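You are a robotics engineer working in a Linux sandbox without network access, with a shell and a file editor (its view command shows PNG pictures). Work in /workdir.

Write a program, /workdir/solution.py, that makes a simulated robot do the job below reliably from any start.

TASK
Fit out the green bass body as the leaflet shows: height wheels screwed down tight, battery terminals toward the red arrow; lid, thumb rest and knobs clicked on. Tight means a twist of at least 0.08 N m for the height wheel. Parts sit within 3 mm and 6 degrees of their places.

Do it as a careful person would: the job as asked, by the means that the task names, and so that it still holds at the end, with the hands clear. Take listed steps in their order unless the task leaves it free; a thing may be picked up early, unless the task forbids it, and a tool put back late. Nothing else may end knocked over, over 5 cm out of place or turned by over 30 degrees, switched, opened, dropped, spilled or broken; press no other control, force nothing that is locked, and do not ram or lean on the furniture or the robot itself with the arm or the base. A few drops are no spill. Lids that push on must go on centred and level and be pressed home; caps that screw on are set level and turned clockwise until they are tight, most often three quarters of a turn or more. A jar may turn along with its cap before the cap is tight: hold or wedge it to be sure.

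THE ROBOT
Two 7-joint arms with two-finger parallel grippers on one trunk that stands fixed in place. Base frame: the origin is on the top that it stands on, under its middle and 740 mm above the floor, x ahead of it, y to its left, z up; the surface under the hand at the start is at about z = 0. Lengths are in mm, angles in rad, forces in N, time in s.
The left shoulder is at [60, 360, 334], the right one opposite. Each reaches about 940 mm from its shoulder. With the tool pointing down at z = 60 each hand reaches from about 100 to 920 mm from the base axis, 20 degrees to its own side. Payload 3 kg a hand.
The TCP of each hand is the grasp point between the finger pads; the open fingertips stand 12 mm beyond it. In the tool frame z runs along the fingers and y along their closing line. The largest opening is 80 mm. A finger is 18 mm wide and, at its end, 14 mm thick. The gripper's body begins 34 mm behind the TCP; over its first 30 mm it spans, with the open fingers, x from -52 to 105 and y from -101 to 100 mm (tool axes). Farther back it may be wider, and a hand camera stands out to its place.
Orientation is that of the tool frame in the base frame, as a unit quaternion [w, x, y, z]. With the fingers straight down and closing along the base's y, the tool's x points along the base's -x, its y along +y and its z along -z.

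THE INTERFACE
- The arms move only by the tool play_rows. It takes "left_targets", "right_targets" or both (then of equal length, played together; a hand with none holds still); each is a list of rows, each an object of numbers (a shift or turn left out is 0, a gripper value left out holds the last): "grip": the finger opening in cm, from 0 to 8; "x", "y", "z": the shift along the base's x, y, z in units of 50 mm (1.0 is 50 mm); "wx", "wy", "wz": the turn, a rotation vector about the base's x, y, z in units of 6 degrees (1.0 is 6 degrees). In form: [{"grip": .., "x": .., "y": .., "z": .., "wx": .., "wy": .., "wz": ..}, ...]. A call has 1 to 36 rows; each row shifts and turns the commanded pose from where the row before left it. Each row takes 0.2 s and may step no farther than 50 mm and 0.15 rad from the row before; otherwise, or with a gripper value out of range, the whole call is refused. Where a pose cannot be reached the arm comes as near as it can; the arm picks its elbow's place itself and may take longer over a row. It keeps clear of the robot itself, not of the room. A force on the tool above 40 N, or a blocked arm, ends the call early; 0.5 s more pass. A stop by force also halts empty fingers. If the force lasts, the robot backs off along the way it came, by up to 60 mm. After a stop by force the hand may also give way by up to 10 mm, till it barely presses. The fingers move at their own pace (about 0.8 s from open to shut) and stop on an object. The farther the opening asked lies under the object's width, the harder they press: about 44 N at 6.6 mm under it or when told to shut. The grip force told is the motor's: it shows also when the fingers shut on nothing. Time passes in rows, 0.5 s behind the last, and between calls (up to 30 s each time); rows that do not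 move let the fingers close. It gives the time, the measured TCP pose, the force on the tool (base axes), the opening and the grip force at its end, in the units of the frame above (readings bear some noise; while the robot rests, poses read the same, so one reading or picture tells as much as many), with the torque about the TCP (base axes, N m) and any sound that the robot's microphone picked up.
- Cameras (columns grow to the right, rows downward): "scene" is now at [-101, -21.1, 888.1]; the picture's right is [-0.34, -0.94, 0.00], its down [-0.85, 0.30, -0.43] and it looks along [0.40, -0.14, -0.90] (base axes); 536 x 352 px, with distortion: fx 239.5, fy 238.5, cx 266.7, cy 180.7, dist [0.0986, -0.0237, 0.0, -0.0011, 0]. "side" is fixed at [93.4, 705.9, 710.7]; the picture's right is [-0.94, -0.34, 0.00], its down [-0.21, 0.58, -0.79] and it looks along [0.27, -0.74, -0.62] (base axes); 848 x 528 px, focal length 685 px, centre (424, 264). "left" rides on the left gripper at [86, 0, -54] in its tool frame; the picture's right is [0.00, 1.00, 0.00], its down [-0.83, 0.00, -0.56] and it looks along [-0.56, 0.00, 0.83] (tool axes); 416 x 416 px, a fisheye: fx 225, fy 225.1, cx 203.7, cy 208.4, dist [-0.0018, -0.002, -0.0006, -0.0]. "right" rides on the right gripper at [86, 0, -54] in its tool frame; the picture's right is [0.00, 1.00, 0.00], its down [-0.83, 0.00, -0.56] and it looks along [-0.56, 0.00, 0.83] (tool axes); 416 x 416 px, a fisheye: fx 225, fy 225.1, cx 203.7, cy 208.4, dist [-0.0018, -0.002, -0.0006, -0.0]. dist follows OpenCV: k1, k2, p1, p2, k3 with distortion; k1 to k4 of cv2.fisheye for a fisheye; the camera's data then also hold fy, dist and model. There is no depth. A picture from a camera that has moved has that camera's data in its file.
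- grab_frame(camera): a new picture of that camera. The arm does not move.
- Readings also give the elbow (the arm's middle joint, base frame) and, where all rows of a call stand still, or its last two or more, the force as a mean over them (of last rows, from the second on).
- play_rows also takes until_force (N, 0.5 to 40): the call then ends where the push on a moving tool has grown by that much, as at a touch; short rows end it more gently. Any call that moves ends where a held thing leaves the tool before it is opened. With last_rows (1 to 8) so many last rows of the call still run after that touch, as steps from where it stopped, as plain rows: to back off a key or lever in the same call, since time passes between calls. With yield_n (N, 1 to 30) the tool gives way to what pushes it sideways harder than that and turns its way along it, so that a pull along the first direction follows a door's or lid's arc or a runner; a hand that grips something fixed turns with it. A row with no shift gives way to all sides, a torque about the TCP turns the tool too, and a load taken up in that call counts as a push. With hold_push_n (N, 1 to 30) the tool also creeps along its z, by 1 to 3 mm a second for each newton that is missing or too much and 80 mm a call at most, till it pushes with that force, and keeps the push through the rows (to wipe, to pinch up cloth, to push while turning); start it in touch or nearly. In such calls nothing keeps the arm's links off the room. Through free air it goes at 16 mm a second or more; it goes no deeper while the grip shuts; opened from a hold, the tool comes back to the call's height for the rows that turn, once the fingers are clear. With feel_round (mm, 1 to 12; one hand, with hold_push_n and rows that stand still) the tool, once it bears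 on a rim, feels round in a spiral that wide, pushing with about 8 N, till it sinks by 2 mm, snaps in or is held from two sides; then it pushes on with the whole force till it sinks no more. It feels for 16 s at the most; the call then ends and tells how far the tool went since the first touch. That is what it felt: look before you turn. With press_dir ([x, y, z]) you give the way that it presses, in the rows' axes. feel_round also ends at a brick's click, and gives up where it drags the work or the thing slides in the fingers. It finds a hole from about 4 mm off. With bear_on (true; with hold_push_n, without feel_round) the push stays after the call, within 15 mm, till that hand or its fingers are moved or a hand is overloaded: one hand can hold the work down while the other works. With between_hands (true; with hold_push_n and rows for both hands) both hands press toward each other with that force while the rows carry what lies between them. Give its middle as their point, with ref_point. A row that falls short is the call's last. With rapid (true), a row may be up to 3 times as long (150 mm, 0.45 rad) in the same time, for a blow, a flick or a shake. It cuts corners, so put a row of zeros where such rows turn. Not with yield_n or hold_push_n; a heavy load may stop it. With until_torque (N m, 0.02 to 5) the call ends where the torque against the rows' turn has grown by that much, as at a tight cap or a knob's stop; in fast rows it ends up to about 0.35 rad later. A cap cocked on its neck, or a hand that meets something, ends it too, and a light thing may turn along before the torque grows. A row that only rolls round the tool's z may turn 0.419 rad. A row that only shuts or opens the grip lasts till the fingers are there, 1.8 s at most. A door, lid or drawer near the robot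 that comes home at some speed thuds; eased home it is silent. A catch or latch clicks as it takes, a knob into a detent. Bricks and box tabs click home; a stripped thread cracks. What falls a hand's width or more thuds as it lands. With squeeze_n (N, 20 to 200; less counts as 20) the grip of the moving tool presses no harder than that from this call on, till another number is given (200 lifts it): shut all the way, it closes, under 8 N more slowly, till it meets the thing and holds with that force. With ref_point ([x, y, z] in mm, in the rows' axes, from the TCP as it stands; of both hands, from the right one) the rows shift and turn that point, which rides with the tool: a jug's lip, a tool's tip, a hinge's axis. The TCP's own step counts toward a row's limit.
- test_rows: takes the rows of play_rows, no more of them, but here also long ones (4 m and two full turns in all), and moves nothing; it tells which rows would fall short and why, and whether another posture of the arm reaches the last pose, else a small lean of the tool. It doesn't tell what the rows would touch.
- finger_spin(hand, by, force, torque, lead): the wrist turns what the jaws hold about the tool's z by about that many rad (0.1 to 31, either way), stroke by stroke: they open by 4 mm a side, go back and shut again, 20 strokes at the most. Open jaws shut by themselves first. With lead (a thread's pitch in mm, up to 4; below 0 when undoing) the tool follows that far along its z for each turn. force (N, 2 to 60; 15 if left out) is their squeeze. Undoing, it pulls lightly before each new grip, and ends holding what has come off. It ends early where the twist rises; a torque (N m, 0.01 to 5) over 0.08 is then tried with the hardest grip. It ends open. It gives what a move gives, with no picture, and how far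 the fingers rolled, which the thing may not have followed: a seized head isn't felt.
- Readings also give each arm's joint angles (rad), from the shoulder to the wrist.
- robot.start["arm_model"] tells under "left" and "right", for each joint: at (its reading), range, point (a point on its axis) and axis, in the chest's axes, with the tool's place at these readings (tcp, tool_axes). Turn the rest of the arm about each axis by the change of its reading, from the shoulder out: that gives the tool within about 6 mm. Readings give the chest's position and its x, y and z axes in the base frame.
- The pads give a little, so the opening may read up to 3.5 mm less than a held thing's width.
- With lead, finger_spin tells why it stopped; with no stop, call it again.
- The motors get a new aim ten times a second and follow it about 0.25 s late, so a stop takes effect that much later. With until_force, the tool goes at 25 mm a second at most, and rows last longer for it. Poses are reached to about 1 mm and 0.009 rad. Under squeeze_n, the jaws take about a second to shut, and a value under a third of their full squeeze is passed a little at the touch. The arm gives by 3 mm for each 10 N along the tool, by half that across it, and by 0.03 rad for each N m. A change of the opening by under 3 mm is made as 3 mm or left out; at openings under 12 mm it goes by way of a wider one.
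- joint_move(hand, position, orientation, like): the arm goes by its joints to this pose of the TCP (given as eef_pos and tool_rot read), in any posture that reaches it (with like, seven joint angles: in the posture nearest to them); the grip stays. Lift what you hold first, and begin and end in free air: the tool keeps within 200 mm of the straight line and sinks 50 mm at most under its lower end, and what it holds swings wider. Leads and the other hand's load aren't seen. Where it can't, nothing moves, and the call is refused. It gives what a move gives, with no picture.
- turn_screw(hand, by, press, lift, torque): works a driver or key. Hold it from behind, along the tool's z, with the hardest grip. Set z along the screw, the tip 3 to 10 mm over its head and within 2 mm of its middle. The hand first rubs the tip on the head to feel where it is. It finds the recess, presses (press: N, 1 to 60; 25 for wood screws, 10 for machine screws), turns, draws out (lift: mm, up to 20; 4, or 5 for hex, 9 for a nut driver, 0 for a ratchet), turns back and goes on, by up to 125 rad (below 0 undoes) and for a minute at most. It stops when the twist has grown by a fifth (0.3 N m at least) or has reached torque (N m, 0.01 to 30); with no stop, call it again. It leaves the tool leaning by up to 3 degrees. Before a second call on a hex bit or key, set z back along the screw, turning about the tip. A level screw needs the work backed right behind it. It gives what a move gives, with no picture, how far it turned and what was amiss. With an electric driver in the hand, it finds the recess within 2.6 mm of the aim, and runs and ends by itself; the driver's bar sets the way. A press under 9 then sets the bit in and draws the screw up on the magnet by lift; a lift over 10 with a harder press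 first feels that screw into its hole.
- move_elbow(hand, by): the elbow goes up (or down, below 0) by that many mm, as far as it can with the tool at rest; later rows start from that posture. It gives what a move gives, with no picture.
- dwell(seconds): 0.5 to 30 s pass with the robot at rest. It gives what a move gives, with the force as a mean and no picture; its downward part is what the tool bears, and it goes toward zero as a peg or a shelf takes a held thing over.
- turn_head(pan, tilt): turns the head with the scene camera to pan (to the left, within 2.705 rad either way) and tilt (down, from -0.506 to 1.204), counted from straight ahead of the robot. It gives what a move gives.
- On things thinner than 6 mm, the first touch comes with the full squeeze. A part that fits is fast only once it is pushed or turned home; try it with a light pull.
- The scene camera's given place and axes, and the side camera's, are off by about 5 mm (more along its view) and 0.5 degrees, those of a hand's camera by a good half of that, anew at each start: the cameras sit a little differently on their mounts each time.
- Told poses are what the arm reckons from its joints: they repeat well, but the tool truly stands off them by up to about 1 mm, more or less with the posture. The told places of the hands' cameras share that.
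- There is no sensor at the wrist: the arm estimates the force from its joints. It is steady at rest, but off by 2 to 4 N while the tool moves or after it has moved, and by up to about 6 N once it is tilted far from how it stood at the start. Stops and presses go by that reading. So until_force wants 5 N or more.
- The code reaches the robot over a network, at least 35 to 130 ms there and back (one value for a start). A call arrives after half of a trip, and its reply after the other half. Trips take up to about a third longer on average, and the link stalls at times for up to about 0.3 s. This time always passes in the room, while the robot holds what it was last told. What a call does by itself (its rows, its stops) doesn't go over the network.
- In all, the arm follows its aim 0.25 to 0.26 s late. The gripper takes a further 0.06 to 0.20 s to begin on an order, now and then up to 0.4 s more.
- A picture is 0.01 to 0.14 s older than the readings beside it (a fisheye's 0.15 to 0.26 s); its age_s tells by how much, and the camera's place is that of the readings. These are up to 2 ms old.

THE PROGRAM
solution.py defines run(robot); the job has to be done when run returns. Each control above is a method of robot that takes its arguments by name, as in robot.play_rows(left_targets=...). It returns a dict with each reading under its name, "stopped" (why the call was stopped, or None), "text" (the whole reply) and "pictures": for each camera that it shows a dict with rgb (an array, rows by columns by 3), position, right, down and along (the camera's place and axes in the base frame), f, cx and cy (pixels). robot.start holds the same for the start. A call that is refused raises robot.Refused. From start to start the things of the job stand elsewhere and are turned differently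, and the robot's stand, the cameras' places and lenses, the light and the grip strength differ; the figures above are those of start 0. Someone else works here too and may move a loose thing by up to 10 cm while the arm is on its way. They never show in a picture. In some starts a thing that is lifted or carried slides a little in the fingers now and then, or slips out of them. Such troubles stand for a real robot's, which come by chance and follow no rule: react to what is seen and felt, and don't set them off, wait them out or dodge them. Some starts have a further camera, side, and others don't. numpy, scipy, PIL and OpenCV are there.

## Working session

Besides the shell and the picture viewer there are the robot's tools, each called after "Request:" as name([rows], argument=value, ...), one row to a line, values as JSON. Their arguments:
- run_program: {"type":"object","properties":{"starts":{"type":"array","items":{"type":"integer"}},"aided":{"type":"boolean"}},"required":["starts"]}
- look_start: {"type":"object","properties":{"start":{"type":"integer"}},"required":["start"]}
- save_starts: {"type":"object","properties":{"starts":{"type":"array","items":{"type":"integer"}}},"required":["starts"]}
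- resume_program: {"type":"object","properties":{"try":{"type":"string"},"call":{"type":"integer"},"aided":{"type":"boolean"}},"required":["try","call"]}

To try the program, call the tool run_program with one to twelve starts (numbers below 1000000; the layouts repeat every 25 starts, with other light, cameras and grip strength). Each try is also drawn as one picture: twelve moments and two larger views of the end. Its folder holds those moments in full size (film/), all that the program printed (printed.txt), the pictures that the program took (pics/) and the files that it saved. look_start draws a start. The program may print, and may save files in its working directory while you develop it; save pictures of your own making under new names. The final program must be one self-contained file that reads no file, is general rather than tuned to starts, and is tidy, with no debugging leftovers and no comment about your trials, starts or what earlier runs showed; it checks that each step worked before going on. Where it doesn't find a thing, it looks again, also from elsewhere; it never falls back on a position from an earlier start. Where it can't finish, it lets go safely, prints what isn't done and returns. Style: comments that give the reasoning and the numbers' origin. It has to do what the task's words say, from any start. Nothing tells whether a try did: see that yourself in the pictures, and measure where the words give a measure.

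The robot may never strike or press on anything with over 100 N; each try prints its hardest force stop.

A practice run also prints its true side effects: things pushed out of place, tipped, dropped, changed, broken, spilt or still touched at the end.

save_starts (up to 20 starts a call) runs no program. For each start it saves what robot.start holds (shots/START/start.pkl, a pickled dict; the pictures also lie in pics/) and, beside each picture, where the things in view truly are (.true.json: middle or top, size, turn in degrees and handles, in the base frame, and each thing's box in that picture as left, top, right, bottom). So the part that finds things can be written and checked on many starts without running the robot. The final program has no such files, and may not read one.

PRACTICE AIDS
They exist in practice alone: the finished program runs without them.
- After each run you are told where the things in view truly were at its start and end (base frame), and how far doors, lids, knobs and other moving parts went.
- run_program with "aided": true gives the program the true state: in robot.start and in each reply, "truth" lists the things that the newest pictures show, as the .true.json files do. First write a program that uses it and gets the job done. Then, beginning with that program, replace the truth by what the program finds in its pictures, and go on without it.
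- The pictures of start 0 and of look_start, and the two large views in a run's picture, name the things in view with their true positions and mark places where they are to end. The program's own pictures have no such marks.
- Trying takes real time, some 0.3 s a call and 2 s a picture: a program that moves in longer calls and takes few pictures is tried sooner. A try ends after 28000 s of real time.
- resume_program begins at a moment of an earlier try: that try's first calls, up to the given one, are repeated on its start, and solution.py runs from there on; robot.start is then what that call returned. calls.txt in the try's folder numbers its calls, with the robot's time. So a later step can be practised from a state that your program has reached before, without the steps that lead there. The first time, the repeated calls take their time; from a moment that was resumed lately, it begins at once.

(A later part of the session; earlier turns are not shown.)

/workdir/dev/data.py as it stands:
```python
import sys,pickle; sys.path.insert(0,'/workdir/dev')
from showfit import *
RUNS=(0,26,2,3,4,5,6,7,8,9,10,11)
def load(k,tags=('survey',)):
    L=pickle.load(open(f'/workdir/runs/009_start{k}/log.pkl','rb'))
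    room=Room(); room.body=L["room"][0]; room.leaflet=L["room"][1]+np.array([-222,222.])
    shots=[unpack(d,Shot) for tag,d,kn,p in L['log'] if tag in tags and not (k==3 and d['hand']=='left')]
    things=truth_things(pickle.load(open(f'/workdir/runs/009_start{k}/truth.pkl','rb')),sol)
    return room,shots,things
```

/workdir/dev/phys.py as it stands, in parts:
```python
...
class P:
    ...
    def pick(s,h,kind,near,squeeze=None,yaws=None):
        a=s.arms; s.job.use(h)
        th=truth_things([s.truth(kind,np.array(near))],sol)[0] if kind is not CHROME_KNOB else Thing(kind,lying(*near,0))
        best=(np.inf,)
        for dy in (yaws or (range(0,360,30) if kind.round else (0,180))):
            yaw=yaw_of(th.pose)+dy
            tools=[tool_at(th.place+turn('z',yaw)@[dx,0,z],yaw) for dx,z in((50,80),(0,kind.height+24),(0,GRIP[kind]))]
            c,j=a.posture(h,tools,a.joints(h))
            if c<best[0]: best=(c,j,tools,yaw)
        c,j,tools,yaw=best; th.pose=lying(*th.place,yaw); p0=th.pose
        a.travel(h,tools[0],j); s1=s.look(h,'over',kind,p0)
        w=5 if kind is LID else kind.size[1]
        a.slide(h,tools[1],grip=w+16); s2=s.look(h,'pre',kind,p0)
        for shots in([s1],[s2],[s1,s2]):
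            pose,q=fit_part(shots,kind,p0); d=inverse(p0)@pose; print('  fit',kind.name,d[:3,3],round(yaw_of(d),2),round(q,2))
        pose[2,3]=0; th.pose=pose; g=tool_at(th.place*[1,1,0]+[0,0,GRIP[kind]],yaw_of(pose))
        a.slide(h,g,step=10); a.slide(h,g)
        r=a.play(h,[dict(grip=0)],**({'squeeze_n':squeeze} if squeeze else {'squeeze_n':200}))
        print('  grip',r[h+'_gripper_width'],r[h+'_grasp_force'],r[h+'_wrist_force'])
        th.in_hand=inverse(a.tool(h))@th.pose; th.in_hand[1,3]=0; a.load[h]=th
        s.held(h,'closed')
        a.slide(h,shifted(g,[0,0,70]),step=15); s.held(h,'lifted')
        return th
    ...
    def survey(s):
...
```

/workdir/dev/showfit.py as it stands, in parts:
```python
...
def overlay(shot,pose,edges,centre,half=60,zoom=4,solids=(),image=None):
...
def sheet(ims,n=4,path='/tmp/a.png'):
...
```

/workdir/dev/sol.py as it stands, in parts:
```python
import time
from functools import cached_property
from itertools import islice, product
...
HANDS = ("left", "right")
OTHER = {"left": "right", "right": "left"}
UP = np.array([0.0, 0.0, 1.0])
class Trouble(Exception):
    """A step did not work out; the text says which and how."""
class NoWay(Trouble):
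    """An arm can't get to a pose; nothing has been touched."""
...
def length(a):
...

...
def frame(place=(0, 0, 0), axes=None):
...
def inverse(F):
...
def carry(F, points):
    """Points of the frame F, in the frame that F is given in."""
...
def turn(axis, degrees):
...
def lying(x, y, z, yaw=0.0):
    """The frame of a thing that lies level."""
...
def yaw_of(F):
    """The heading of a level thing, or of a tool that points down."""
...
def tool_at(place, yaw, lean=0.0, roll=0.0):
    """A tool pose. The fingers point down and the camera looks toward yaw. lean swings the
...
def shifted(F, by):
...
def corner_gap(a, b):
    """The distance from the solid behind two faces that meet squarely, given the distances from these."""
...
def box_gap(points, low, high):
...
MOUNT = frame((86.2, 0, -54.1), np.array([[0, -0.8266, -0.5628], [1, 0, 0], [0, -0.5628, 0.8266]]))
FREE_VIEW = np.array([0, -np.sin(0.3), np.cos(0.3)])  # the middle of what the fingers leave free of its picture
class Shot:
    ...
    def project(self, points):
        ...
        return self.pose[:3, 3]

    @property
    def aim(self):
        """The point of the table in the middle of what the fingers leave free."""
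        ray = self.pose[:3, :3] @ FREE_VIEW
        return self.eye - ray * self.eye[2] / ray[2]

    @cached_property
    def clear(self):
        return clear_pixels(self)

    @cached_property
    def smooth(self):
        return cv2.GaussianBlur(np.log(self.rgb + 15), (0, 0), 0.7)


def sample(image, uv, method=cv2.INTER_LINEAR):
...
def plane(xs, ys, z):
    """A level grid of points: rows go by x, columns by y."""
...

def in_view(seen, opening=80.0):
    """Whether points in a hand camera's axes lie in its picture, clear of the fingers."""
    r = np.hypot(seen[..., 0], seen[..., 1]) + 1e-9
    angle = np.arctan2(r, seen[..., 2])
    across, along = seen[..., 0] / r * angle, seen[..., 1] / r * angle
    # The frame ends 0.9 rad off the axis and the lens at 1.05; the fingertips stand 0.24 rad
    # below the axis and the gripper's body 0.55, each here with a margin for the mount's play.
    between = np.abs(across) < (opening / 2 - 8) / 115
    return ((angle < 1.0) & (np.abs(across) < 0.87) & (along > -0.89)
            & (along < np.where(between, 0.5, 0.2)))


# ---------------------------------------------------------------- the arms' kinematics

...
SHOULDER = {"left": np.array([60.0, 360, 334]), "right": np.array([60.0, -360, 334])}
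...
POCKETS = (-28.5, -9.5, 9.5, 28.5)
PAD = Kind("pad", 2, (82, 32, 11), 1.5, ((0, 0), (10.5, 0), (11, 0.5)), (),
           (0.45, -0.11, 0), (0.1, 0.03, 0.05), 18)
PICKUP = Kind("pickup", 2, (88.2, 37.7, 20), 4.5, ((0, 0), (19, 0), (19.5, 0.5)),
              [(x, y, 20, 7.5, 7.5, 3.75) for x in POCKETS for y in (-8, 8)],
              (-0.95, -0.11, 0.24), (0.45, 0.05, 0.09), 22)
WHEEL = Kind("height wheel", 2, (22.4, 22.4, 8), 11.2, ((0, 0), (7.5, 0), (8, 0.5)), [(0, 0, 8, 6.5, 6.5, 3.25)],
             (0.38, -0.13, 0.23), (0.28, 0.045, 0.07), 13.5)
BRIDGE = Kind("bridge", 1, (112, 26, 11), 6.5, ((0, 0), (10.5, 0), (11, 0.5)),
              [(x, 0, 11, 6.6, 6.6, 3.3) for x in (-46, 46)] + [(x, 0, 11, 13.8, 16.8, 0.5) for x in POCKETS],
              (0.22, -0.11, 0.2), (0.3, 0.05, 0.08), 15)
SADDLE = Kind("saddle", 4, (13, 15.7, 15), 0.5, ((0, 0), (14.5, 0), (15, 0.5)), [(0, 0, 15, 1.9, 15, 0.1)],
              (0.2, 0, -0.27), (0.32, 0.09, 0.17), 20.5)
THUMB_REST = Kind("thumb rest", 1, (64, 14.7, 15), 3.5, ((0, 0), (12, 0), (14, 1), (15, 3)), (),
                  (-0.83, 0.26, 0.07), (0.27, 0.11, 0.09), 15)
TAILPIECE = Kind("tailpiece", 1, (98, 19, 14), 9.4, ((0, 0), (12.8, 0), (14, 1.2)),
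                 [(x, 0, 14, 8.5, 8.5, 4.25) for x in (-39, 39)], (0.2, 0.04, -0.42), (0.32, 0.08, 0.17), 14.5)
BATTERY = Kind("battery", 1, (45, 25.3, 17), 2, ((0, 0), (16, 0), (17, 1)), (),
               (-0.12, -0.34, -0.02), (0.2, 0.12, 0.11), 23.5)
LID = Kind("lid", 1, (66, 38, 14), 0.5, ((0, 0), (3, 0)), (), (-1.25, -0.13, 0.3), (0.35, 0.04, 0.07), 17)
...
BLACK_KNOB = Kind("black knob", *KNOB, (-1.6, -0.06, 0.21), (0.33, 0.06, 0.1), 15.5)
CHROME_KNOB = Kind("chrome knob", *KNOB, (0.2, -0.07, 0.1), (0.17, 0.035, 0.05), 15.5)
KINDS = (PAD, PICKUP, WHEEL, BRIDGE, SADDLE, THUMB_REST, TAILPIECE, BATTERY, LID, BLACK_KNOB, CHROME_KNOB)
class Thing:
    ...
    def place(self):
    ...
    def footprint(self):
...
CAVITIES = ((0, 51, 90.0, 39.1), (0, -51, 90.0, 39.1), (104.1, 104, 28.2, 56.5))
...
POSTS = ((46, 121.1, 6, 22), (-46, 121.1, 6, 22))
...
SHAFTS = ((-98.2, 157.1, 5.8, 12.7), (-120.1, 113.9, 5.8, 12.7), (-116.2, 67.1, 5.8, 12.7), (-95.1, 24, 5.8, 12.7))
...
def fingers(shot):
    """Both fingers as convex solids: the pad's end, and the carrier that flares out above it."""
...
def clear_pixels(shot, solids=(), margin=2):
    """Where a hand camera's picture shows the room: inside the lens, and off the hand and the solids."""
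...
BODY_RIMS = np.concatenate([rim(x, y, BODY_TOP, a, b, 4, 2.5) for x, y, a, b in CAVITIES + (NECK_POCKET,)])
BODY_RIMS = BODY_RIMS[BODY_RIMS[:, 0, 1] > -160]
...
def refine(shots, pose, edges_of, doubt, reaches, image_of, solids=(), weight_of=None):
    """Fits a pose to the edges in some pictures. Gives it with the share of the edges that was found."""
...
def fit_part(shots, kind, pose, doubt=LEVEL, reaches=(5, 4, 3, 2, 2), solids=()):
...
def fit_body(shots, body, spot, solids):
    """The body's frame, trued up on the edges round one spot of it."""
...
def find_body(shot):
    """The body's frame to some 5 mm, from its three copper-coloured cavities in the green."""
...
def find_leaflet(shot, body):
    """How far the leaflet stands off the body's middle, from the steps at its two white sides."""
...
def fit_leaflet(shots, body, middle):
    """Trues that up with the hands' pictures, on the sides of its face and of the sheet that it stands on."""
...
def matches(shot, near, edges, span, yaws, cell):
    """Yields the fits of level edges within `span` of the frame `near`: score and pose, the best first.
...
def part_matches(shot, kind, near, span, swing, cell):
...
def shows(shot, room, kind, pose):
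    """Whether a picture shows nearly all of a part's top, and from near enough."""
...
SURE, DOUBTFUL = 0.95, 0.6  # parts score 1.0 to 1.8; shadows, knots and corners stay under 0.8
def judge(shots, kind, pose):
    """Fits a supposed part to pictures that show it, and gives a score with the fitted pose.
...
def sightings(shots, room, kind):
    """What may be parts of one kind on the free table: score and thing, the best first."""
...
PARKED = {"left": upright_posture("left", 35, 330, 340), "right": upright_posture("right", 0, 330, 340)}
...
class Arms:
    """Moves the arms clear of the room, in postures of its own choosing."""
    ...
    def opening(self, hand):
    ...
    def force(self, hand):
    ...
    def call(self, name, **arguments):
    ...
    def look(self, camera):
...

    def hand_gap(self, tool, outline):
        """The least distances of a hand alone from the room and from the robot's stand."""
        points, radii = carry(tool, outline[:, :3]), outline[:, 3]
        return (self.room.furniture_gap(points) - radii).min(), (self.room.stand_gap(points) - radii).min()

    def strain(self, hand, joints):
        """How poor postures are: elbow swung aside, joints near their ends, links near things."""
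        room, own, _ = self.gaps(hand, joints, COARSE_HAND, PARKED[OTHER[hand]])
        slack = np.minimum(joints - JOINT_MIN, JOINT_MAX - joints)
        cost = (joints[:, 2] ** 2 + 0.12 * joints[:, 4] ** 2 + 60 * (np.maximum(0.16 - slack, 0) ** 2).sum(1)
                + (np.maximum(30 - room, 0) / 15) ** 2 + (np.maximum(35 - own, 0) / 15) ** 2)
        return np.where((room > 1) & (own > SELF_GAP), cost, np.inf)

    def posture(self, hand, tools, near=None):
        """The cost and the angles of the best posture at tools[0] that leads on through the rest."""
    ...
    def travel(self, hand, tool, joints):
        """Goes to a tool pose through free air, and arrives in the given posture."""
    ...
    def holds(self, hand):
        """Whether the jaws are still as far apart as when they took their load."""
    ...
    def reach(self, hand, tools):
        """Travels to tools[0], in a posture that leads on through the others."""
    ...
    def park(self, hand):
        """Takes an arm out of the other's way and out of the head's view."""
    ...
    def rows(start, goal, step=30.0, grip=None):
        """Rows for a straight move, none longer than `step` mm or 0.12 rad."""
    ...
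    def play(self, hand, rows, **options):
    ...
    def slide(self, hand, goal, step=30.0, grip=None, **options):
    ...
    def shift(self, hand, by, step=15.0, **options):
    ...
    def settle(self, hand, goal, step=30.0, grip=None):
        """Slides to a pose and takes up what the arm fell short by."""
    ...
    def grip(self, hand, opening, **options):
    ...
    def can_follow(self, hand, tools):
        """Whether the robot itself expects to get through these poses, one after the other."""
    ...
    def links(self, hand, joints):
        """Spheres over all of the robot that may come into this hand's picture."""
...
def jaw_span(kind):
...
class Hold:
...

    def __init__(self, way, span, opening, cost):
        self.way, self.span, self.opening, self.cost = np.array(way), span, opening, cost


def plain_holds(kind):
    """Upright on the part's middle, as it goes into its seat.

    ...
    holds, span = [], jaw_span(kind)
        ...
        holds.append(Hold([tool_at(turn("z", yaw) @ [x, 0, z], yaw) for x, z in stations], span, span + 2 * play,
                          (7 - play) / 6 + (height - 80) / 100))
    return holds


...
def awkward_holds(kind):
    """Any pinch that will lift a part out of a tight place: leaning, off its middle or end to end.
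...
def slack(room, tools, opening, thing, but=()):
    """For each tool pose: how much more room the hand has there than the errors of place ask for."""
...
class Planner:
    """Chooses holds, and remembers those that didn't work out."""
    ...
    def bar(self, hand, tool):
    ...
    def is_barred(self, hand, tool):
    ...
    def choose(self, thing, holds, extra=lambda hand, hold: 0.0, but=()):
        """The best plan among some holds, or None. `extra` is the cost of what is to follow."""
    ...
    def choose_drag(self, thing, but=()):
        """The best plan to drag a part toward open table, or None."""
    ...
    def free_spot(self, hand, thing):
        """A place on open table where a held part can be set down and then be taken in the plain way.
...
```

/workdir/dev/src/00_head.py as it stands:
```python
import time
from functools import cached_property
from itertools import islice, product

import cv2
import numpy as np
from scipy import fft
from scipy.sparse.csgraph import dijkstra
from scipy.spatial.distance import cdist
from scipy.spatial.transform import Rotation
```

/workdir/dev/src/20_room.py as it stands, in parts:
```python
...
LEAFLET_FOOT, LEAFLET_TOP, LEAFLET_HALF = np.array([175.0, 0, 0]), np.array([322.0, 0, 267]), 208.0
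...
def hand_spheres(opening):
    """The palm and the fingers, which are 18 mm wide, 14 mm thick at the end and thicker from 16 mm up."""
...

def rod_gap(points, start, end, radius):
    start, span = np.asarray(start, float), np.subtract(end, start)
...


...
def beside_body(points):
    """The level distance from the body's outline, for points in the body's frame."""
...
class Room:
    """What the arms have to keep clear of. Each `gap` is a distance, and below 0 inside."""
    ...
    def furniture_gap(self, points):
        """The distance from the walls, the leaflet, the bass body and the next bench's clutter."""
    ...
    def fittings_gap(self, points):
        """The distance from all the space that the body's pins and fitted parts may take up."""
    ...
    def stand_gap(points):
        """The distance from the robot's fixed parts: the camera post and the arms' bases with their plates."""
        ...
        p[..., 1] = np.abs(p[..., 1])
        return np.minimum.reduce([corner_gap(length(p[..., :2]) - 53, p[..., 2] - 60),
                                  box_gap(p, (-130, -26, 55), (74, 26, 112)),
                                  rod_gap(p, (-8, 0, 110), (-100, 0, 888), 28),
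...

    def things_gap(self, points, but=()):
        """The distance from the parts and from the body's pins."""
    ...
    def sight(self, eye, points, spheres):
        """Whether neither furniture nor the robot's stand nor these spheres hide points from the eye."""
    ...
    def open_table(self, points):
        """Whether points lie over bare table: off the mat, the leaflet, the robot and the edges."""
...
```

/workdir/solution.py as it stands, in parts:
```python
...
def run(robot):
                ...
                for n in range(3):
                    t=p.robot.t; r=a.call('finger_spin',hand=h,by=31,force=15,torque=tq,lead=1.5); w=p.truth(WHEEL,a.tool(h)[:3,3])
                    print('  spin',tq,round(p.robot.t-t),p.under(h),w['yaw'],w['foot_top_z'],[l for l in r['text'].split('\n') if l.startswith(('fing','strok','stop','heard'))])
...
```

```bash
cd /workdir/dev; cat > /tmp/v3.py <<'E'
import sys; sys.path.insert(0,'/workdir/dev')
from data import *
ims=[]
C=np.array([(x,y,z) for x in(0,74) for y in(-26,26) for z in(55,112)],float)
for k in RUNS:
    room,shots,things=load(k,('survey','close'))
    for s in shots:
        if length(s.eye-[40,0,80])<260 and (sample(s.clear,s.project(C),0)>0).mean()>.7:
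            E=np.concatenate([rim(0,0,55,148,52,1,6),rim(0,0,112,148,52,1,6),rim(0,0,0,106,106,53,8)])
            ims.append((s.eye[2],overlay(s,np.eye(4),E,[40,0,60],half=100,zoom=2)))
ims.sort(key=lambda a:a[0]); sheet([i for _,i in ims[:8]],4)
E
python3 /tmp/v3.py
```

```text
(no output)
```

View /tmp/a.png

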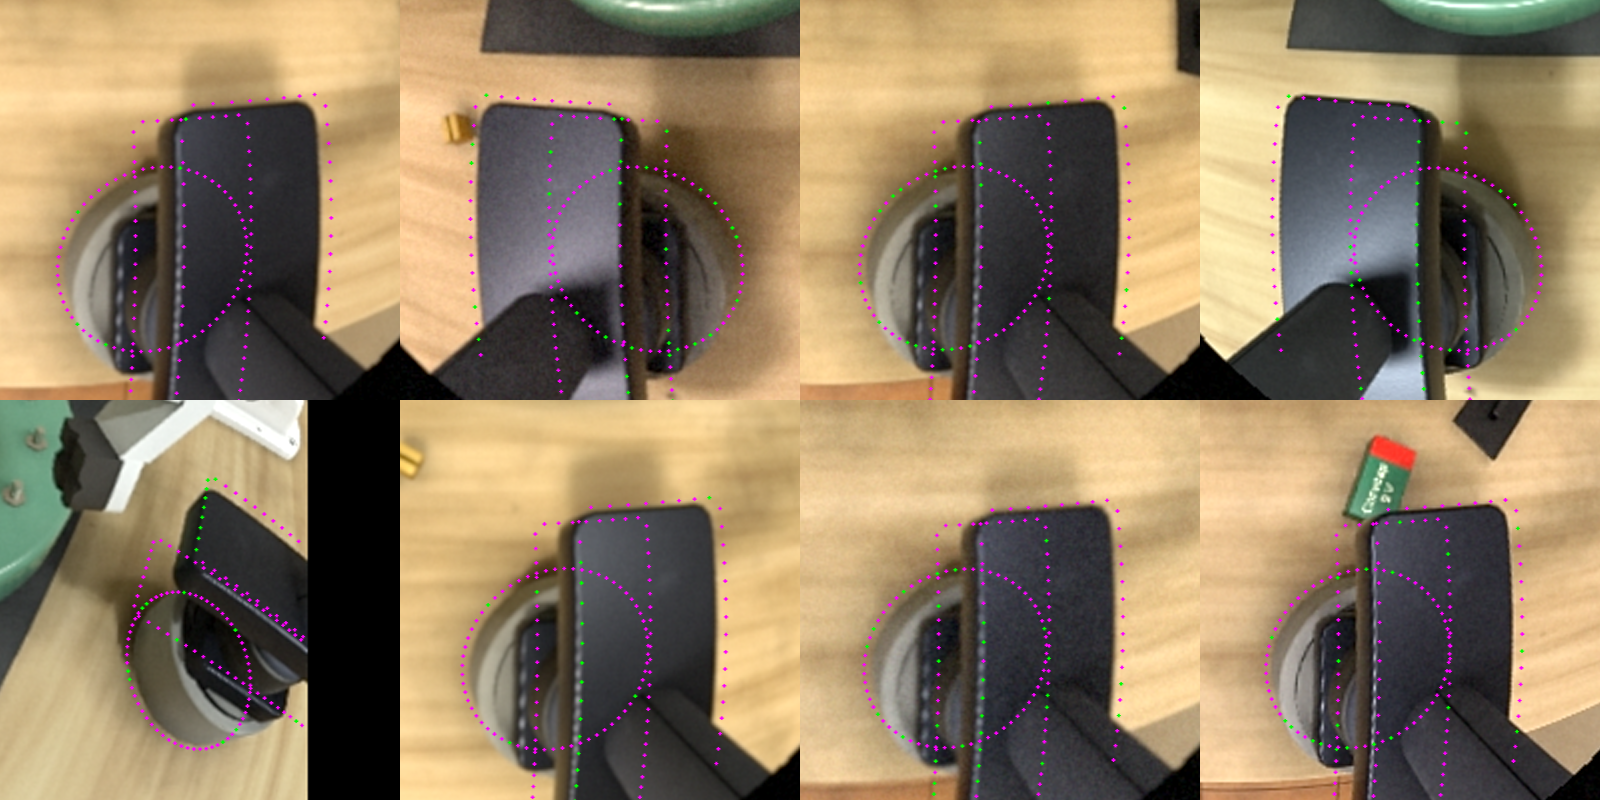

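```bash
cd /workdir/dev; python3 - <<'E'
p='src/20_room.py'; s=open(p).read()
s=s.replace("""corner_gap(length(p[..., :2]) - 53, p[..., 2] - 60),""","""corner_gap(length(p[..., :2]) - 53, p[..., 2] - 45), rod_gap(p, (0, 0, 0), (0, 0, 60), 42),""")
s=s.replace("box_gap(p, (-130, -26, 55), (74, 26, 112))","box_gap(p, (-130, -25, 82), (73, 25, 113))")
open(p,'w').write(s)
E
cat > src/50_survey.py <<'E'


# ---------------------------------------------------------------- looking over the bench

class Survey:
    """Finds out where everything is, and keeps the room's list of things up to date."""

    def __init__(self, arms, room):
        self.arms, self.room = arms, room
        self.body = {}  # the body's frame as each arm reckons it; the two differ by up to 3 mm

    def missing(self, kind):
        return kind.count - sum(thing.kind is kind for thing in self.room.things)

    def begin(self):
        leaflet = self.find_bench()
        shots = []
        for hand in HANDS:
            self.calibrate(hand)
            shots += self.look_over(hand, self.table_cells(), 240)
        share, middle = fit_leaflet(shots, self.room.body, leaflet)
        if share > 0.35:
            self.room.leaflet = middle + np.array([-1, 1]) * (LEAFLET_HALF + 1)
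        self.search(self.take_stock(shots), 0)

    def find_bench(self):
        """Finds the body and the leaflet with the head's camera."""
        arms, best = self.arms, (-1.0, None)
        for pan in (0.0, -0.35, 0.35):
            arms.call("turn_head", pan=pan, tilt=1.1)
            best = max(best, find_body(arms.look("scene")), key=lambda found: found[0])
            if best[0] > 0.15:
                break
        if best[0] < 0.08:
            raise Trouble("the bass body is not to be seen")
        self.room.body = best[1]
        for hand in HANDS:
            arms.park(hand)
        shot = arms.look("scene")
        self.room.body = max(best, find_body(shot), key=lambda found: found[0])[1]
        score, middle = find_leaflet(shot, self.room.body)
        if score > 0.4:
            self.room.leaflet = middle + np.array([-1, 1]) * (LEAFLET_HALF + 15)
        return middle

    def calibrate(self, hand):
        """Looks at the body from four sides and from higher up; that tells the camera's mount."""
        arms, room = self.arms, self.room
        arms.park(OTHER[hand])
        way = 1 if hand == "right" else -1
        for swing in (0, 25, -25):
            shots = []
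            for side, height in ((40, 230), (-90, 135), (0, 135), (90, 135), (170, 135)):
                middle = carry(room.body, (-10, 60, 0))
                out = middle - SHOULDER[hand]
                yaw = np.degrees(np.arctan2(out[1], out[0])) + way * side + swing
                try:
                    arms.reach(hand, [tool_at(middle + turn("z", yaw) @ [45, 0, height], yaw)])
                except NoWay:
                    continue
                shots.append(arms.look(hand))
            if len(shots) < 3:
                continue
            # The head's camera may be 20 mm off, which is more than the edge fit takes up.
            guess = max((next(matches(shot, room.body, BODY_RIMS, 40, range(-8, 9), 1.5)) for shot in shots),
                        key=lambda found: found[0])[1]
            body, mount, share = calibrate(shots, guess)
            if share > 0.55:
                room.body, self.body[hand], arms.mount[hand] = body, body, mount
                return
        raise Trouble(f"the {hand} camera can't make out the body's edges")

    def table_cells(self):
        cells = carry(self.room.body, plane(np.arange(-335, 361, 25.0), np.arange(-600, 616, 25.0), 8)).reshape(-1, 3)
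        return cells[self.room.open_table(cells) & (cells[:, 0] > -10)]

    def views(self, hand, cells, height):
        """Poses and postures for a few pictures that show all these cells, as far as they can be seen."""
        arms, room, spacing = self.arms, self.room, 0.3 * height
        aims = np.unique(np.round(cells / spacing) * spacing * [1, 1, 0], axis=0)
        tools = []
        for yaw, lean in product(range(0, 360, 30), (-15, 10)):
            camera = tool_at((0, 0, 0), yaw, lean) @ MOUNT
            ray = camera[:3, :3] @ FREE_VIEW
            tools += [tool_at(aim + ray * height / ray[2] - camera[:3, 3], yaw, lean) for aim in aims]
        seen = np.array([carry(inverse(tool @ MOUNT), cells) for tool in tools])
        shown = in_view(seen) & (length(seen) < 1.35 * height)
        views, unseen, checked = [], np.ones(len(cells), bool), {}
        # Always the view that adds most; whether the arm can take it is worked out only then.
        while True:
            gain = (shown & unseen).sum(1)
            k = gain.argmax()
            if gain[k] <= len(cells) // 200:
                return views
            if k in checked:
                unseen &= ~shown[k]
                views.append((tools[k], checked[k]))
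                continue
            shell = carry(tools[k], HAND_OPEN[:, :3])
            spare = np.minimum.reduce([room.furniture_gap(shell), room.stand_gap(shell), room.fittings_gap(shell)])
            cost, checked[k] = arms.posture(hand, [tools[k]]) if (spare - HAND_OPEN[:, 3]).min() > 20 else (np.inf, None)
            shown[k] &= cost < 2
            if shown[k].any():
                shown[k, shown[k]] = room.sight(carry(tools[k], MOUNT[:3, 3]), cells[shown[k]], arms.links(hand, checked[k]))

    def look_over(self, hand, cells, height):
        """Pictures of those of the cells that lie on this hand's side."""
        arms, shots = self.arms, []
        cells = cells[(cells[:, 1] > 0) == (hand == "left")]
        if not len(cells):
            return shots
        arms.park(OTHER[hand])
        views = self.views(hand, cells, height)
        while views:
            nearest = np.argmin([np.abs(joints - arms.joints(hand)).max() for _, joints in views])
            try:
                arms.travel(hand, *views.pop(nearest))
            except NoWay:
                continue
            shots.append(arms.look(hand))
        return shots

    def take_stock(self, shots):
        """Strikes out the loose things that these pictures don't bear out, and adds the missing ones
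        that they show. Gives the places where a missing one only might be."""
        room, doubts = self.room, []
        for thing in [thing for thing in room.things if thing.seat is None]:
            showing = [shot for shot in shots if shows(shot, room, thing.kind, thing.pose)]
            if showing and judge(showing, thing.kind, thing.pose)[0] < 0.75:
                room.things.remove(thing)
        # Big parts first, since an end or a corner of one may pass for a small part.
        for kind in sorted(KINDS, key=lambda kind: -kind.size[0]):
            for score, thing in sightings(shots, room, kind) if self.missing(kind) else ():
                if self.missing(kind) and room.things_gap(thing.footprint()).min() > -1:
                    if score > SURE:
                        room.things.append(thing)
                    elif score > DOUBTFUL:
                        doubts.append(thing.place)
        return doubts

    def search(self, places, radius):
        """Looks for what is missing: round these places, then at doubtful spots, then everywhere."""
        cells = self.table_cells()
        for height in (200, 160, 230, 160, 170):
            if not any(self.missing(kind) for kind in KINDS):
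                return
            if height in (230, 170):
                wanted = cells
            elif len(places):
                wanted = cells[cdist(cells[:, :2], np.array(places)[:, :2]).min(1) < radius + 25]
            else:
                continue
            hands = sorted(HANDS, key=lambda hand: np.abs(self.arms.joints(hand) - PARKED[hand])[:6].max() < 0.1)
            places, radius = self.take_stock([shot for hand in hands for shot in self.look_over(hand, wanted, height)])[:6], 0
E
rm src/50_job.py; cat > src/60_job.py <<'E'


# ---------------------------------------------------------------- the job

class Seat:
    """Where a part goes, in the body's frame, and how. The heights are those of its underside:
    at `entry` it first meets the body or a pin, and at `rest` it is let go or pressed on."""

    def __init__(self, kind, x, y, z, yaw, entry, rest=None, click=False):
        self.kind, self.pose, self.click = kind, lying(x, y, z, yaw), click
        self.entry, self.rest = entry - z, 0.0 if rest is None else rest - z


# The leaflet's order. The fingers don't fit into the cavities, so pads and battery are let go with
# the fingertips 1 mm over the body, well inside their cavities. A wheel stands on its thread at
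# about 50 mm. The battery's x points to its terminals, and the red arrow to the body's -y.
SEATS = ([Seat(PAD, 0, y, 26, 0, 45, rest=40) for _, y, _, _ in CAVITIES[:2]]
         + [Seat(PICKUP, 0, y, 37, 0, 45) for _, y, _, _ in CAVITIES[:2]]
         + [Seat(WHEEL, x, y, 45, 0, 67, rest=51) for x, y, _, _ in POSTS]
         + [Seat(BRIDGE, 0, 121.1, 53, 0, 67)]
         + [Seat(SADDLE, x, 121.1, 59, 0, 64) for x in POCKETS]
         + [Seat(THUMB_REST, 78, -1, 45, 90, 53, rest=46, click=True), Seat(TAILPIECE, 0, 177.3, 45, 0, 60)]
         + [Seat(BATTERY, 104.1, 104.5, 26, -90, 45, rest=34.5), Seat(LID, 104.1, 104, 44, 90, 47, rest=45, click=True)]
         + [Seat(kind, x, y, 47, 0, 57.7, rest=48, click=True)
            for kind, (x, y, _, _) in zip((BLACK_KNOB, BLACK_KNOB, CHROME_KNOB, CHROME_KNOB), SHAFTS)])


class Lost(Trouble):
    """A part isn't where it was last seen."""

    def __init__(self, thing):
        super().__init__(f"the {thing.kind.name} is no longer where it was")
        self.thing = thing


class Job:
    def __init__(self, robot):
        self.room = Room()
        self.arms = Arms(robot, self.room)
        self.survey = Survey(self.arms, self.room)
        self.planner = Planner(self.arms, self.room)
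        self.hand = "right"

    def fit(self, seat):
        """Gets one part into its seat, whatever has to be put right on the way."""
        for _ in range(14):
            try:
                plan = self.next_plan(seat)
                if plan.drag is not None:
                    self.drag(plan)
                elif self.take(plan) and plan.hold.plain and plan.thing.kind is seat.kind:
                    return self.put(plan.thing, seat)
                elif self.arms.load[self.hand] is not None:
                    self.set_down()
            except Trouble as why:
                print(f"{seat.kind.name}: {why}")
                self.recover(why)
        raise Trouble(f"the {seat.kind.name} would not go into its place")

    def loose(self, kind=None):
        return [thing for thing in self.room.things if thing.seat is None and kind in (None, thing.kind)]

    def next_plan(self, seat):
        """The way to take a part for this seat; failing that, to move one or its neighbour into the open."""
        planner = self.planner
        if not self.loose(seat.kind):
            self.survey.search([], 0)
        things = self.loose(seat.kind)
        if not things:
            raise Trouble(f"no {seat.kind.name} is to be found")
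        plans = [planner.choose(thing, plain_holds(seat.kind), self.seat_cost(seat)) for thing in things]
        if not any(plan and plan.cost < 5 for plan in plans):
            plans += [self.plan_to_free(thing) for thing in things]
        if not any(plans):
            for thing in things:
                near = [other for other in self.loose() if other is not thing and length(other.place - thing.place) < 190]
                for other in sorted(near, key=lambda other: length(other.place - thing.place)):
                    if self.plan_to_free(thing, [other]) or other is near[-1]:
                        plans.append(self.plan_to_free(other))
        if not any(plans):
            planner.barred.clear()
            raise NoWay(f"no hand can get at the {seat.kind.name}")
        return min(filter(None, plans), key=lambda plan: plan.cost)

    def plan_to_free(self, thing, but=()):
        """A pinch is surer than a drag, so that is tried only where no pinch is comfortable."""
        plan = self.planner.choose(thing, awkward_holds(thing.kind), but=but)
        if not plan or plan.cost > 4:
            drag = self.planner.choose_drag(thing, but)
            if drag and (not plan or drag.cost + 2 < plan.cost):
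                plan = drag
        if plan:
            plan.cost += 2.5
        return plan

    # -- taking and moving loose parts

    def find_again(self, shots, thing):
        """Trues up a part's pose from close by. Tells whether it is where the plan had it."""
        kind, before = thing.kind, thing.pose
        guesses = [pose for _, pose in islice(part_matches(shots[-1], kind, before, 16, 24, 1.0), 2)]
        if kind is SADDLE:
            guesses.append(next(part_matches(shots[-1], kind, before @ lying(0, 0, 0, 90), 16, 45, 1.0))[1])
        score, pose = max((judge(shots, kind, guess) for guess in guesses), key=lambda found: found[0])
        note("find_again", kind.name, score, (inverse(before) @ pose)[:2, 3], yaw_of(inverse(before) @ pose))
        if score < 0.75:
            raise Lost(thing)
        thing.pose = pose
        return length((pose - before)[:3, 3]) < 5 and abs(yaw_of(inverse(before) @ pose)) < 15

    def approach(self, plan):
        """Brings the hand to just short of a part. Tells whether the plan still holds."""
        arms, hand, thing, hold = self.arms, plan.hand, plan.thing, plan.hold
        self.hand = hand
        arms.park(OTHER[hand])
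        if arms.opening(hand) < 78:
            arms.grip(hand, 80)
        try:
            arms.travel(hand, plan.way[0], plan.joints)
            shots = [arms.look(hand)]
            if not self.find_again(shots, thing) or slack(self.room, plan.way[-1:], hold.opening, thing)[0] < -1:
                return False
            if not arms.can_follow(hand, list(plan.way[1:]) + ([] if plan.drag is None else [shifted(plan.way[-1], plan.drag)])):
                raise NoWay(f"the {hand} arm can't get down to the {thing.kind.name} that way")
        except NoWay:
            self.planner.bar(hand, plan.way[-1])
            raise
        if not hold.plain:
            arms.settle(hand, plan.way[0], grip=hold.opening)
            return True
        stations = [arms.tool(hand), plan.way[2], plan.way[3]]
        arms.play(hand, [row for a, b in zip(stations, stations[1:]) for row in arms.rows(a, b, 20, hold.opening)])
        # A last look from close by shows whether the part has been moved meanwhile.
        shots.append(arms.look(hand))
        if not self.find_again(shots, thing):
            arms.slide(hand, plan.way[2])
            return False
        arms.settle(hand, plan.way[3])
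        return True

    def come_down(self, plan, goal):
        """Goes on to a pose by the part, and backs off if the hand meets something on the way."""
        arms, hand = self.arms, plan.hand
        start = arms.tool(hand)
        arms.slide(hand, goal, step=4, until_force=10)
        if length((arms.tool(hand) - goal)[:3, 3]) > 3:
            arms.slide(hand, start, step=10)
            self.planner.bar(hand, plan.way[-1])
            raise Lost(plan.thing)

    def take(self, plan):
        """Grips a part and lifts it. Tells whether that was done, or the plan has to be made anew."""
        arms, hand, thing = self.arms, plan.hand, plan.thing
        if not self.approach(plan):
            return False
        self.come_down(plan, plan.way[-1])
        arms.settle(hand, plan.way[-1])
        # The pad is foam: the lightest grip leaves it its shape.
        arms.grip(hand, 0, squeeze_n=20 if thing.kind is PAD else 200)
        short = plan.hold.span - arms.opening(hand)
        note("grip", thing.kind.name, arms.opening(hand), arms.state[hand + "_grasp_force"])
        if not -1.2 < short < (9 if thing.kind is PAD else 4.5 if thing.kind is BATTERY else 1.9):
            arms.grip(hand, plan.hold.opening)
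            arms.slide(hand, plan.way[-2], step=10)
            raise Lost(thing)
        thing.in_hand = inverse(arms.tool(hand)) @ thing.pose
        thing.in_hand[1, 3] = 0  # the jaws have centred it
        arms.load[hand], arms.held_at[hand] = thing, arms.opening(hand)
        if plan.hold.plain:
            self.seen_in_hand = self.held_pose(arms.look(hand), thing)
        arms.shift(hand, 45 * UP, step=12)
        return True

    def drag(self, plan):
        arms, hand, thing = self.arms, plan.hand, plan.thing
        if not self.approach(plan):
            return
        self.come_down(plan, shifted(plan.way[-1], 2.5 * UP))
        # The arm gives 3 mm for each 10 N, so an aim 3.5 mm under the top presses with about 11 N.
        arms.slide(hand, shifted(plan.way[-1], -3.5 * UP), step=2)
        arms.shift(hand, plan.drag, step=4)
        arms.shift(hand, 14 * UP, step=5)
        arms.shift(hand, -35 * plan.way[-1][:3, 2], grip=80)
        shot, before = arms.look(hand), thing.pose
        near = shifted(before, plan.drag / 2)
        guesses = islice(part_matches(shot, thing.kind, near, length(plan.drag) / 2 + 15, 90, 1.0), 3)
        score, thing.pose = max((judge([shot], thing.kind, pose) for _, pose in guesses), key=lambda found: found[0])
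        note("dragged", thing.kind.name, score, plan.drag, (thing.pose - before)[:3, 3], yaw_of(thing.pose) - yaw_of(before))
        if score < SURE:
            raise Lost(thing)
        if length((thing.pose - before)[:3, 3]) < 4:
            self.planner.bar(hand, plan.way[-1])

    def set_down(self):
        """Lays the held part on open table."""
        arms, hand = self.arms, self.hand
        thing = arms.load[hand]
        for _ in range(5):
            pose, joints = self.planner.free_spot(hand, thing)
            tool = pose @ inverse(thing.in_hand)
            self.planner.bar(hand, tool)
            try:
                arms.travel(hand, shifted(tool, 40 * UP), joints)
            except NoWay:
                continue
            arms.slide(hand, shifted(tool, 6 * UP), step=4, until_force=8)
            arms.slide(hand, shifted(tool, -0.5 * UP), step=1.2, until_force=6)
            if (arms.tool(hand) - tool)[2, 3] < 7:
                self.planner.barred.pop()
                self.let_go(hand, 14)
                thing.pose = pose
                arms.shift(hand, 10 * UP - 35 * tool[:3, 2])
                return
            arms.slide(hand, shifted(tool, 40 * UP), step=10)
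        raise Trouble(f"the {thing.kind.name} could not be set down")

    def let_go(self, hand, wider):
        arms = self.arms
        thing, arms.load[hand] = arms.load[hand], None
        thing.pose, thing.in_hand = arms.tool(hand) @ thing.in_hand, None
        arms.grip(hand, max(arms.held_at[hand], jaw_span(thing.kind) if thing.kind is PAD else 0) + wider)

    def recover(self, why):
        """Gets the hand free and the list of things right again."""
        arms, hand = self.arms, self.hand
        thing = arms.load[hand] or getattr(why, "thing", None)
        if arms.load[hand] is not None and arms.holds(hand):
            arms.shift(hand, max(0, (125 if beside_body(carry(inverse(self.room.body), arms.tool(hand)[:3, 3])) < 30 else 60)
                                 - arms.tool(hand)[2, 3]) * UP)
            return self.set_down()
        if arms.load[hand] is not None:
            self.let_go(hand, 14)
        arms.shift(hand, 30 * UP)
        arms.grip(hand, 80)
        if thing is not None:
            self.room.things.remove(thing)
            # Whoever moves things here moves them by 10 cm at the most.
            self.survey.search([thing.place], 110)

    # -- fitting parts

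    def seat_ways(self, hand, seat, in_hand):
        """The cost, the posture and the seat's frame for the best of the ways that a part fits."""
        best = np.inf, None, None
        for swing in (0,) if seat.kind is BATTERY else range(0, 360, 30 if seat.kind.round else 180):
            pose = seat.pose @ lying(0, 0, 0, swing)
            tool = self.survey.body[hand] @ pose @ inverse(in_hand)
            cost, joints = self.arms.posture(hand, [self.over(tool), shifted(tool, seat.rest * UP)], self.arms.joints(hand))
            if cost < best[0] and not self.planner.is_barred(hand, tool):
                best = cost, joints, pose
        return best

    @staticmethod
    def over(tool):
        """Beyond and above a pose at a seat, where the camera sees the seat from nearly straight above."""
        return shifted(tool, turn("z", yaw_of(tool)) @ [60, 0, 122 - tool[2, 3]])

    def seat_cost(self, seat):
        known = {}

        def cost(hand, hold):
            key = hand, seat.kind is BATTERY and abs(yaw_of(hold.way[-1])) > 90
            if key not in known:
                known[key] = 0.5 * self.seat_ways(hand, seat, inverse(hold.way[-1]))[0]
            return known[key]
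        return cost

    def held_pose(self, shot, thing):
        """Where the held part shows between the fingers, in the tool's frame."""
        shot = shot.unscreened()
        pose, share = fit_part([shot], thing.kind, shot.tool @ thing.in_hand, (2, 0.5, 0.2, 1e-3, 1e-3, 0.01), (3, 2, 2))
        free, share2 = fit_part([shot], thing.kind, shot.tool @ thing.in_hand, (3, 0.5, 3, 1e-3, 0.1, 0.01), (6, 4, 3, 2, 2))
        d = inverse(shot.tool @ thing.in_hand)
        note("held", thing.kind.name, (d @ pose)[:2, 3], share, "free", (d @ free)[:3, 3], np.degrees((d @ free)[0, 2]), share2)
        return inverse(shot.tool) @ pose

    def seat_frame(self, shot, hand, seat):
        """The body's frame, as this picture has it round the seat."""
        body = self.survey.body[hand]
        fitted = [thing for thing in self.room.things if thing.seat is not None]
        solids = {thing: carry(body @ thing.seat, thing.kind.corners) for thing in fitted}
        found, share = fit_body([shot], body, seat.pose[:3, 3], list(solids.values()))
        note("body", (inverse(body @ seat.pose) @ found @ seat.pose)[:3, 3], share)
        if seat.kind is SADDLE:
            # The pockets leave a saddle 0.4 mm a side, less than the bridge has on its posts.
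            bridge = next(thing for thing in fitted if thing.kind is BRIDGE)
            pose, share = fit_part([shot], BRIDGE, found @ bridge.seat, solids=[solids[thing] for thing in fitted if thing.kind is SADDLE])
            note("bridge", (inverse(found @ bridge.seat) @ pose)[:3, 3], share)
            found = pose @ inverse(bridge.seat)
        return found

    def put(self, thing, seat):
        arms, hand = self.arms, self.hand
        cost, joints, pose = self.seat_ways(hand, seat, thing.in_hand)
        if joints is None:
            raise NoWay(f"the {hand} arm can't reach the seat")
        tool = self.survey.body[hand] @ pose @ inverse(thing.in_hand)
        try:
            arms.travel(hand, self.over(tool), joints)
        except NoWay:
            self.planner.bar(hand, tool)
            raise
        shot = arms.look(hand)
        self.held_pose(shot, thing)
        body = self.seat_frame(shot, hand, seat)
        tool = body @ pose @ inverse(thing.in_hand)
        above = shifted(tool, (122 - tool[2, 3]) * UP)
        arms.slide(hand, above)
        arms.settle(hand, shifted(tool, (seat.entry + 3) * UP), step=12)
        self.held_pose(arms.look(hand), thing)
        self.insert(hand, seat, tool)
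        if seat.kind is WHEEL:
            self.screw_down(hand, tool)
        self.let_go(hand, 12)
        arms.slide(hand, above, step=12)
        arms.slide(hand, self.over(tool), grip=80)
        thing.pose, thing.seat = self.room.body @ pose, pose
        shot = arms.look(hand)
        found, share = refine([shot], body @ pose, lambda eye: seat.kind.top, (3, 3, 0.2, 1e-3, 1e-3, 1e-3 if seat.kind.round else 0.1),
                              (6, 4, 3, 2, 2), lambda shot: shot.rgb)
        off = inverse(body @ pose) @ found
        note("SEATED", seat.kind.name, off[:3, 3], yaw_of(off), share)

    def insert(self, hand, seat, tool):
        """Lowers the held part into its seat, and presses it home where it has to click."""
        arms = self.arms
        free = arms.force(hand)[2]

        def height():
            return (arms.tool(hand) - tool)[2, 3]

        arms.slide(hand, shifted(tool, seat.rest * UP), step=1.2, until_force=7)
        note("down", height() - seat.rest, arms.force(hand)[2] - free, arms.state["stopped"])
        if height() > seat.rest + (3 if seat.kind is WHEEL else 1.5):
            reply = arms.play(hand, [{}], hold_push_n=8, feel_round=3)
            note("felt", height() - seat.rest, (arms.tool(hand) - tool)[:2, 3], reply["text"][-300:])
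            arms.shift(hand, (seat.rest - height()) * UP, step=1.2, until_force=7)
            if height() > seat.rest + (3 if seat.kind is WHEEL else 1.5):
                arms.shift(hand, (seat.entry + 6 - height()) * UP, step=4)
                raise Trouble("it caught on its way in")
        if seat.kind in (PAD, BATTERY):
            return
        trace = []
        for _ in range(18):
            push = arms.force(hand)[2] - free
            trace.append((round(float(height()), 1), round(float(push))))
            if "heard" in arms.state["text"] and seat.click or push > (33 if seat.click else 4):
                break
            arms.play(hand, [{"z": -1 / 50}], until_force=40)
        note("press", trace, [line for line in arms.state["text"].split("\n") if "heard" in line])

    def screw_down(self, hand, tool):
        arms = self.arms
        for _ in range(5):
            reply = arms.call("finger_spin", hand=hand, by=31, force=15, torque=0.15, lead=1.5)
            note("spin", (arms.tool(hand) - tool)[:3, 3], reply["stopped"], arms.opening(hand))
            if reply["stopped"]:
                break


def run(robot):
    job = Job(robot)
    done = 0
    try:
        job.survey.begin()
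        for seat in SEATS:
            job.fit(seat)
            done += 1
    except Trouble as why:
        print(f"Stopped: {why}. Not fitted: " + ", ".join(seat.kind.name for seat in SEATS[done:]))
    for hand in HANDS:
        job.arms.park(hand)
E
python3 - <<'E'
p='src/45_holds.py'; s=open(p).read()
s=s.replace('''    def __init__(self, way, span, opening, cost):
        self.way, self.span, self.opening, self.cost = np.array(way), span, opening, cost
''','''    def __init__(self, way, span, opening, cost, plain=False):
        self.way, self.span, self.opening, self.cost, self.plain = np.array(way), span, opening, cost, plain
''').replace("(7 - play) / 6 + (height - 80) / 100))","(7 - play) / 6 + (height - 80) / 100, plain=True))")
open(p,'w').write(s)
p='src/20_room.py'; s=open(p).read()
s=s.replace('''def rod_gap(''','''HAND_OPEN = hand_spheres(80)


def rod_gap(''')
open(p,'w').write(s)
p='src/10_base.py'; s=open(p).read()
a=s.index('def in_view('); b=s.index('# ---------------------------------------------------------------- the arms')
s=s[:a]+'''def in_view(seen):
    """Whether points in a hand camera's axes lie in its picture, short of the fingers."""
    r = np.hypot(seen[..., 0], seen[..., 1]) + 1e-9
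    angle = np.arctan2(r, seen[..., 2])
    across, along = seen[..., 0] / r * angle, seen[..., 1] / r * angle
    # The frame ends 0.9 rad off the axis, the lens at 1.05, and the fingertips stand 0.24 rad below
    # the axis; each is taken with a margin for the mount's play.
    return (angle < 1.0) & (np.abs(across) < 0.87) & (along > -0.89) & (along < 0.2)


'''+s[b:]
s=s.replace('''    @cached_property
    def clear(self):''','''    def unscreened(self):
        """The same picture, with the held part counted as something to be seen."""
        shot = copy(self)
        shot.screens = []
        shot.clear = clear_pixels(shot)
        return shot

    @cached_property
    def clear(self):''')
open(p,'w').write(s)
p='src/00_head.py'; s=open(p).read()
s=s.replace('import time\n','from copy import copy\n')
open(p,'w').write(s)
p='src/40_move.py'; s=open(p).read()
a=s.index('    def hand_gap('); b=s.index('    def strain(')
s=s[:a]+s[b:]
open(p,'w').write(s)
E
cat > devtail.py <<'E'


# ================================================================ development only
import os, pickle, time, json, sys, traceback
cv2.setNumThreads(1)
np.set_printoptions(precision=2, suppress=True, linewidth=190)
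_LOG = {}
_print = print
def _fmt(a):
    if isinstance(a, (float, np.floating)): return f"{a:.2f}"
    return str(a)
def note(*a):
    if 'f' in _LOG: _print(f"[{_LOG['spy'].n} t={_LOG['spy'].t:.0f} s{_LOG.get('k',0)}]", *map(_fmt, a), file=_LOG['f'], flush=True)
def print(*a, **k):
    note("!!", *a); _LOG.setdefault('out', []).append(' '.join(map(str, a)))
class _Spy:
    def __init__(s, robot):
        s._r = robot; s.start = robot.start; s.Refused = robot.Refused; s.n = 0; s.t = 0; s.log = open('spy.txt', 'w'); s.truth = None
    def __getattr__(s, name):
        f = getattr(s._r, name)
        def g(**k):
            short = {a: (f'{len(b)} rows {json.dumps({x: round(y, 3) for x, y in b[0].items() if abs(y) > 1e-4})}' if a.endswith('_targets') else (np.round(b, 2).tolist() if isinstance(b, (list, tuple, float)) else b)) for a, b in k.items()}
            s.n += 1
            try: r = f(**k)
            except s.Refused as e:
                _print(s.n, 'REFUSED', name, short, e, file=s.log, flush=True); note('REFUSED', name, str(e)[:100]); raise
            s.truth = r.get('truth') or s.truth
            h = k.get('hand') or k.get('camera') or ('left' if 'left_targets' in k else 'right')
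            info = ''
            if h in ('left', 'right') and h + '_eef_pos' in r:
                info = f"pos {r[h+'_eef_pos']} F {r[h+'_wrist_force']} w {r[h+'_gripper_width']} g {r[h+'_grasp_force']}"
                if 'like' in k: info += f" dq {np.abs(np.array(k['like'])-r[h+'_joint angles']).max():.2f}"
            extra = ' | '.join(l for l in r.get('text', '').split('\n') if l and not l.startswith(('time_s', 'left_', 'right_', 'chest', 'head pan', 'truth')))
            s.t = r.get('time_s', s.t)
            _print(f"{s.n} t={s.t} {name} {short} -> {info} {extra if name != 'grab_frame' else ''}", file=s.log, flush=True)
            if r.get('stopped') and 'until_force' not in k and name != 'finger_spin' or 'thud' in extra: note('STOP', name, extra[:300])
            return r
        return g
_run, _look, _fit, _approach = run, Arms.look, Job.fit, Job.approach
def _look2(self, camera):
    shot = _look(self, camera); _LOG['k'] = _LOG.get('k', 0) + 1
    if 'f' in _LOG:
        d = dict(shot.__dict__); d['rgb'] = shot.rgb.astype(np.uint8); load = self.load.get(camera)
        pickle.dump(dict(shot=d, n=_LOG['spy'].n, load=load and (load.kind.name, load.in_hand), truth=_LOG['spy'].truth, body=self.room.body, leaflet=self.room.leaflet,
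                         things=[(t.kind.name, t.pose, t.seat) for t in self.room.things if t.in_hand is None]), open(f"shots/{_LOG['k']}.pkl", 'wb'))
    return shot
Arms.look = _look2
def _fit2(self, seat):
    note('==', SEATS.index(seat), seat.kind.name, 'things', len(self.room.things))
    if 'f' in _LOG:
        pickle.dump(dict(body=self.survey.body, room=self.room.body, leaflet=self.room.leaflet, mount=self.arms.mount, bias=self.arms.bias, n=_LOG['spy'].n,
                         things=[(t.kind.name, t.pose, t.seat) for t in self.room.things]), open(f"state{SEATS.index(seat)}.pkl", 'wb'))
    _LOG['done'] = SEATS.index(seat); r = _fit(self, seat); _LOG['done'] += 1
    return r
Job.fit = _fit2
def _approach2(self, plan):
    T = plan.way[-1]
    note('plan', plan.thing.kind.name, plan.thing.place[:2].round(), plan.hand, 'plain' if plan.hold.plain else 'awkward' if plan.drag is None else f'drag {plan.drag.round()}',
         f"cost {plan.cost:.1f} yaw {yaw_of(T):.0f} lean {np.degrees(np.arcsin(-T[2,0])):.0f} open {plan.hold.opening:.0f}")
    return _approach(self, plan)
Job.approach = _approach2
def run(robot):
    os.makedirs('shots', exist_ok=True)
    _LOG.update(f=open('notes.txt', 'w'), spy=_Spy(robot)); t0 = time.time()
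    try:
        globals().get('_experiment', _run)(_LOG['spy'])
    except Exception:
        note(traceback.format_exc()); _print(traceback.format_exc()[-600:])
    _print('done', _LOG.get('done'), 'troubles', len(_LOG.get('out', [])), 'sim', _LOG['spy'].t, 'real', round(time.time() - t0), [o[:70] for o in _LOG.get('out', [])[-2:]])
E
cat > build.sh <<'E'
#!/bin/bash
# sol.py: the program with dev hooks; "./build.sh run [extra.py]" also makes it the solution
cd /workdir/dev; cat src/*.py devtail.py > sol.py
if [ "$1" = run ]; then cat sol.py $2 > ../solution.py; fi
E
./build.sh run; python3 -c "import sol"; python3 -m pyflakes sol.py 2>&1 | head; df -h /workdir | tail -1; du -sh ../runs
```

```text
python3.13: No module named pyflakes
/dev/vda        252G  2.0G   80G   3% /
491M	../runs
```

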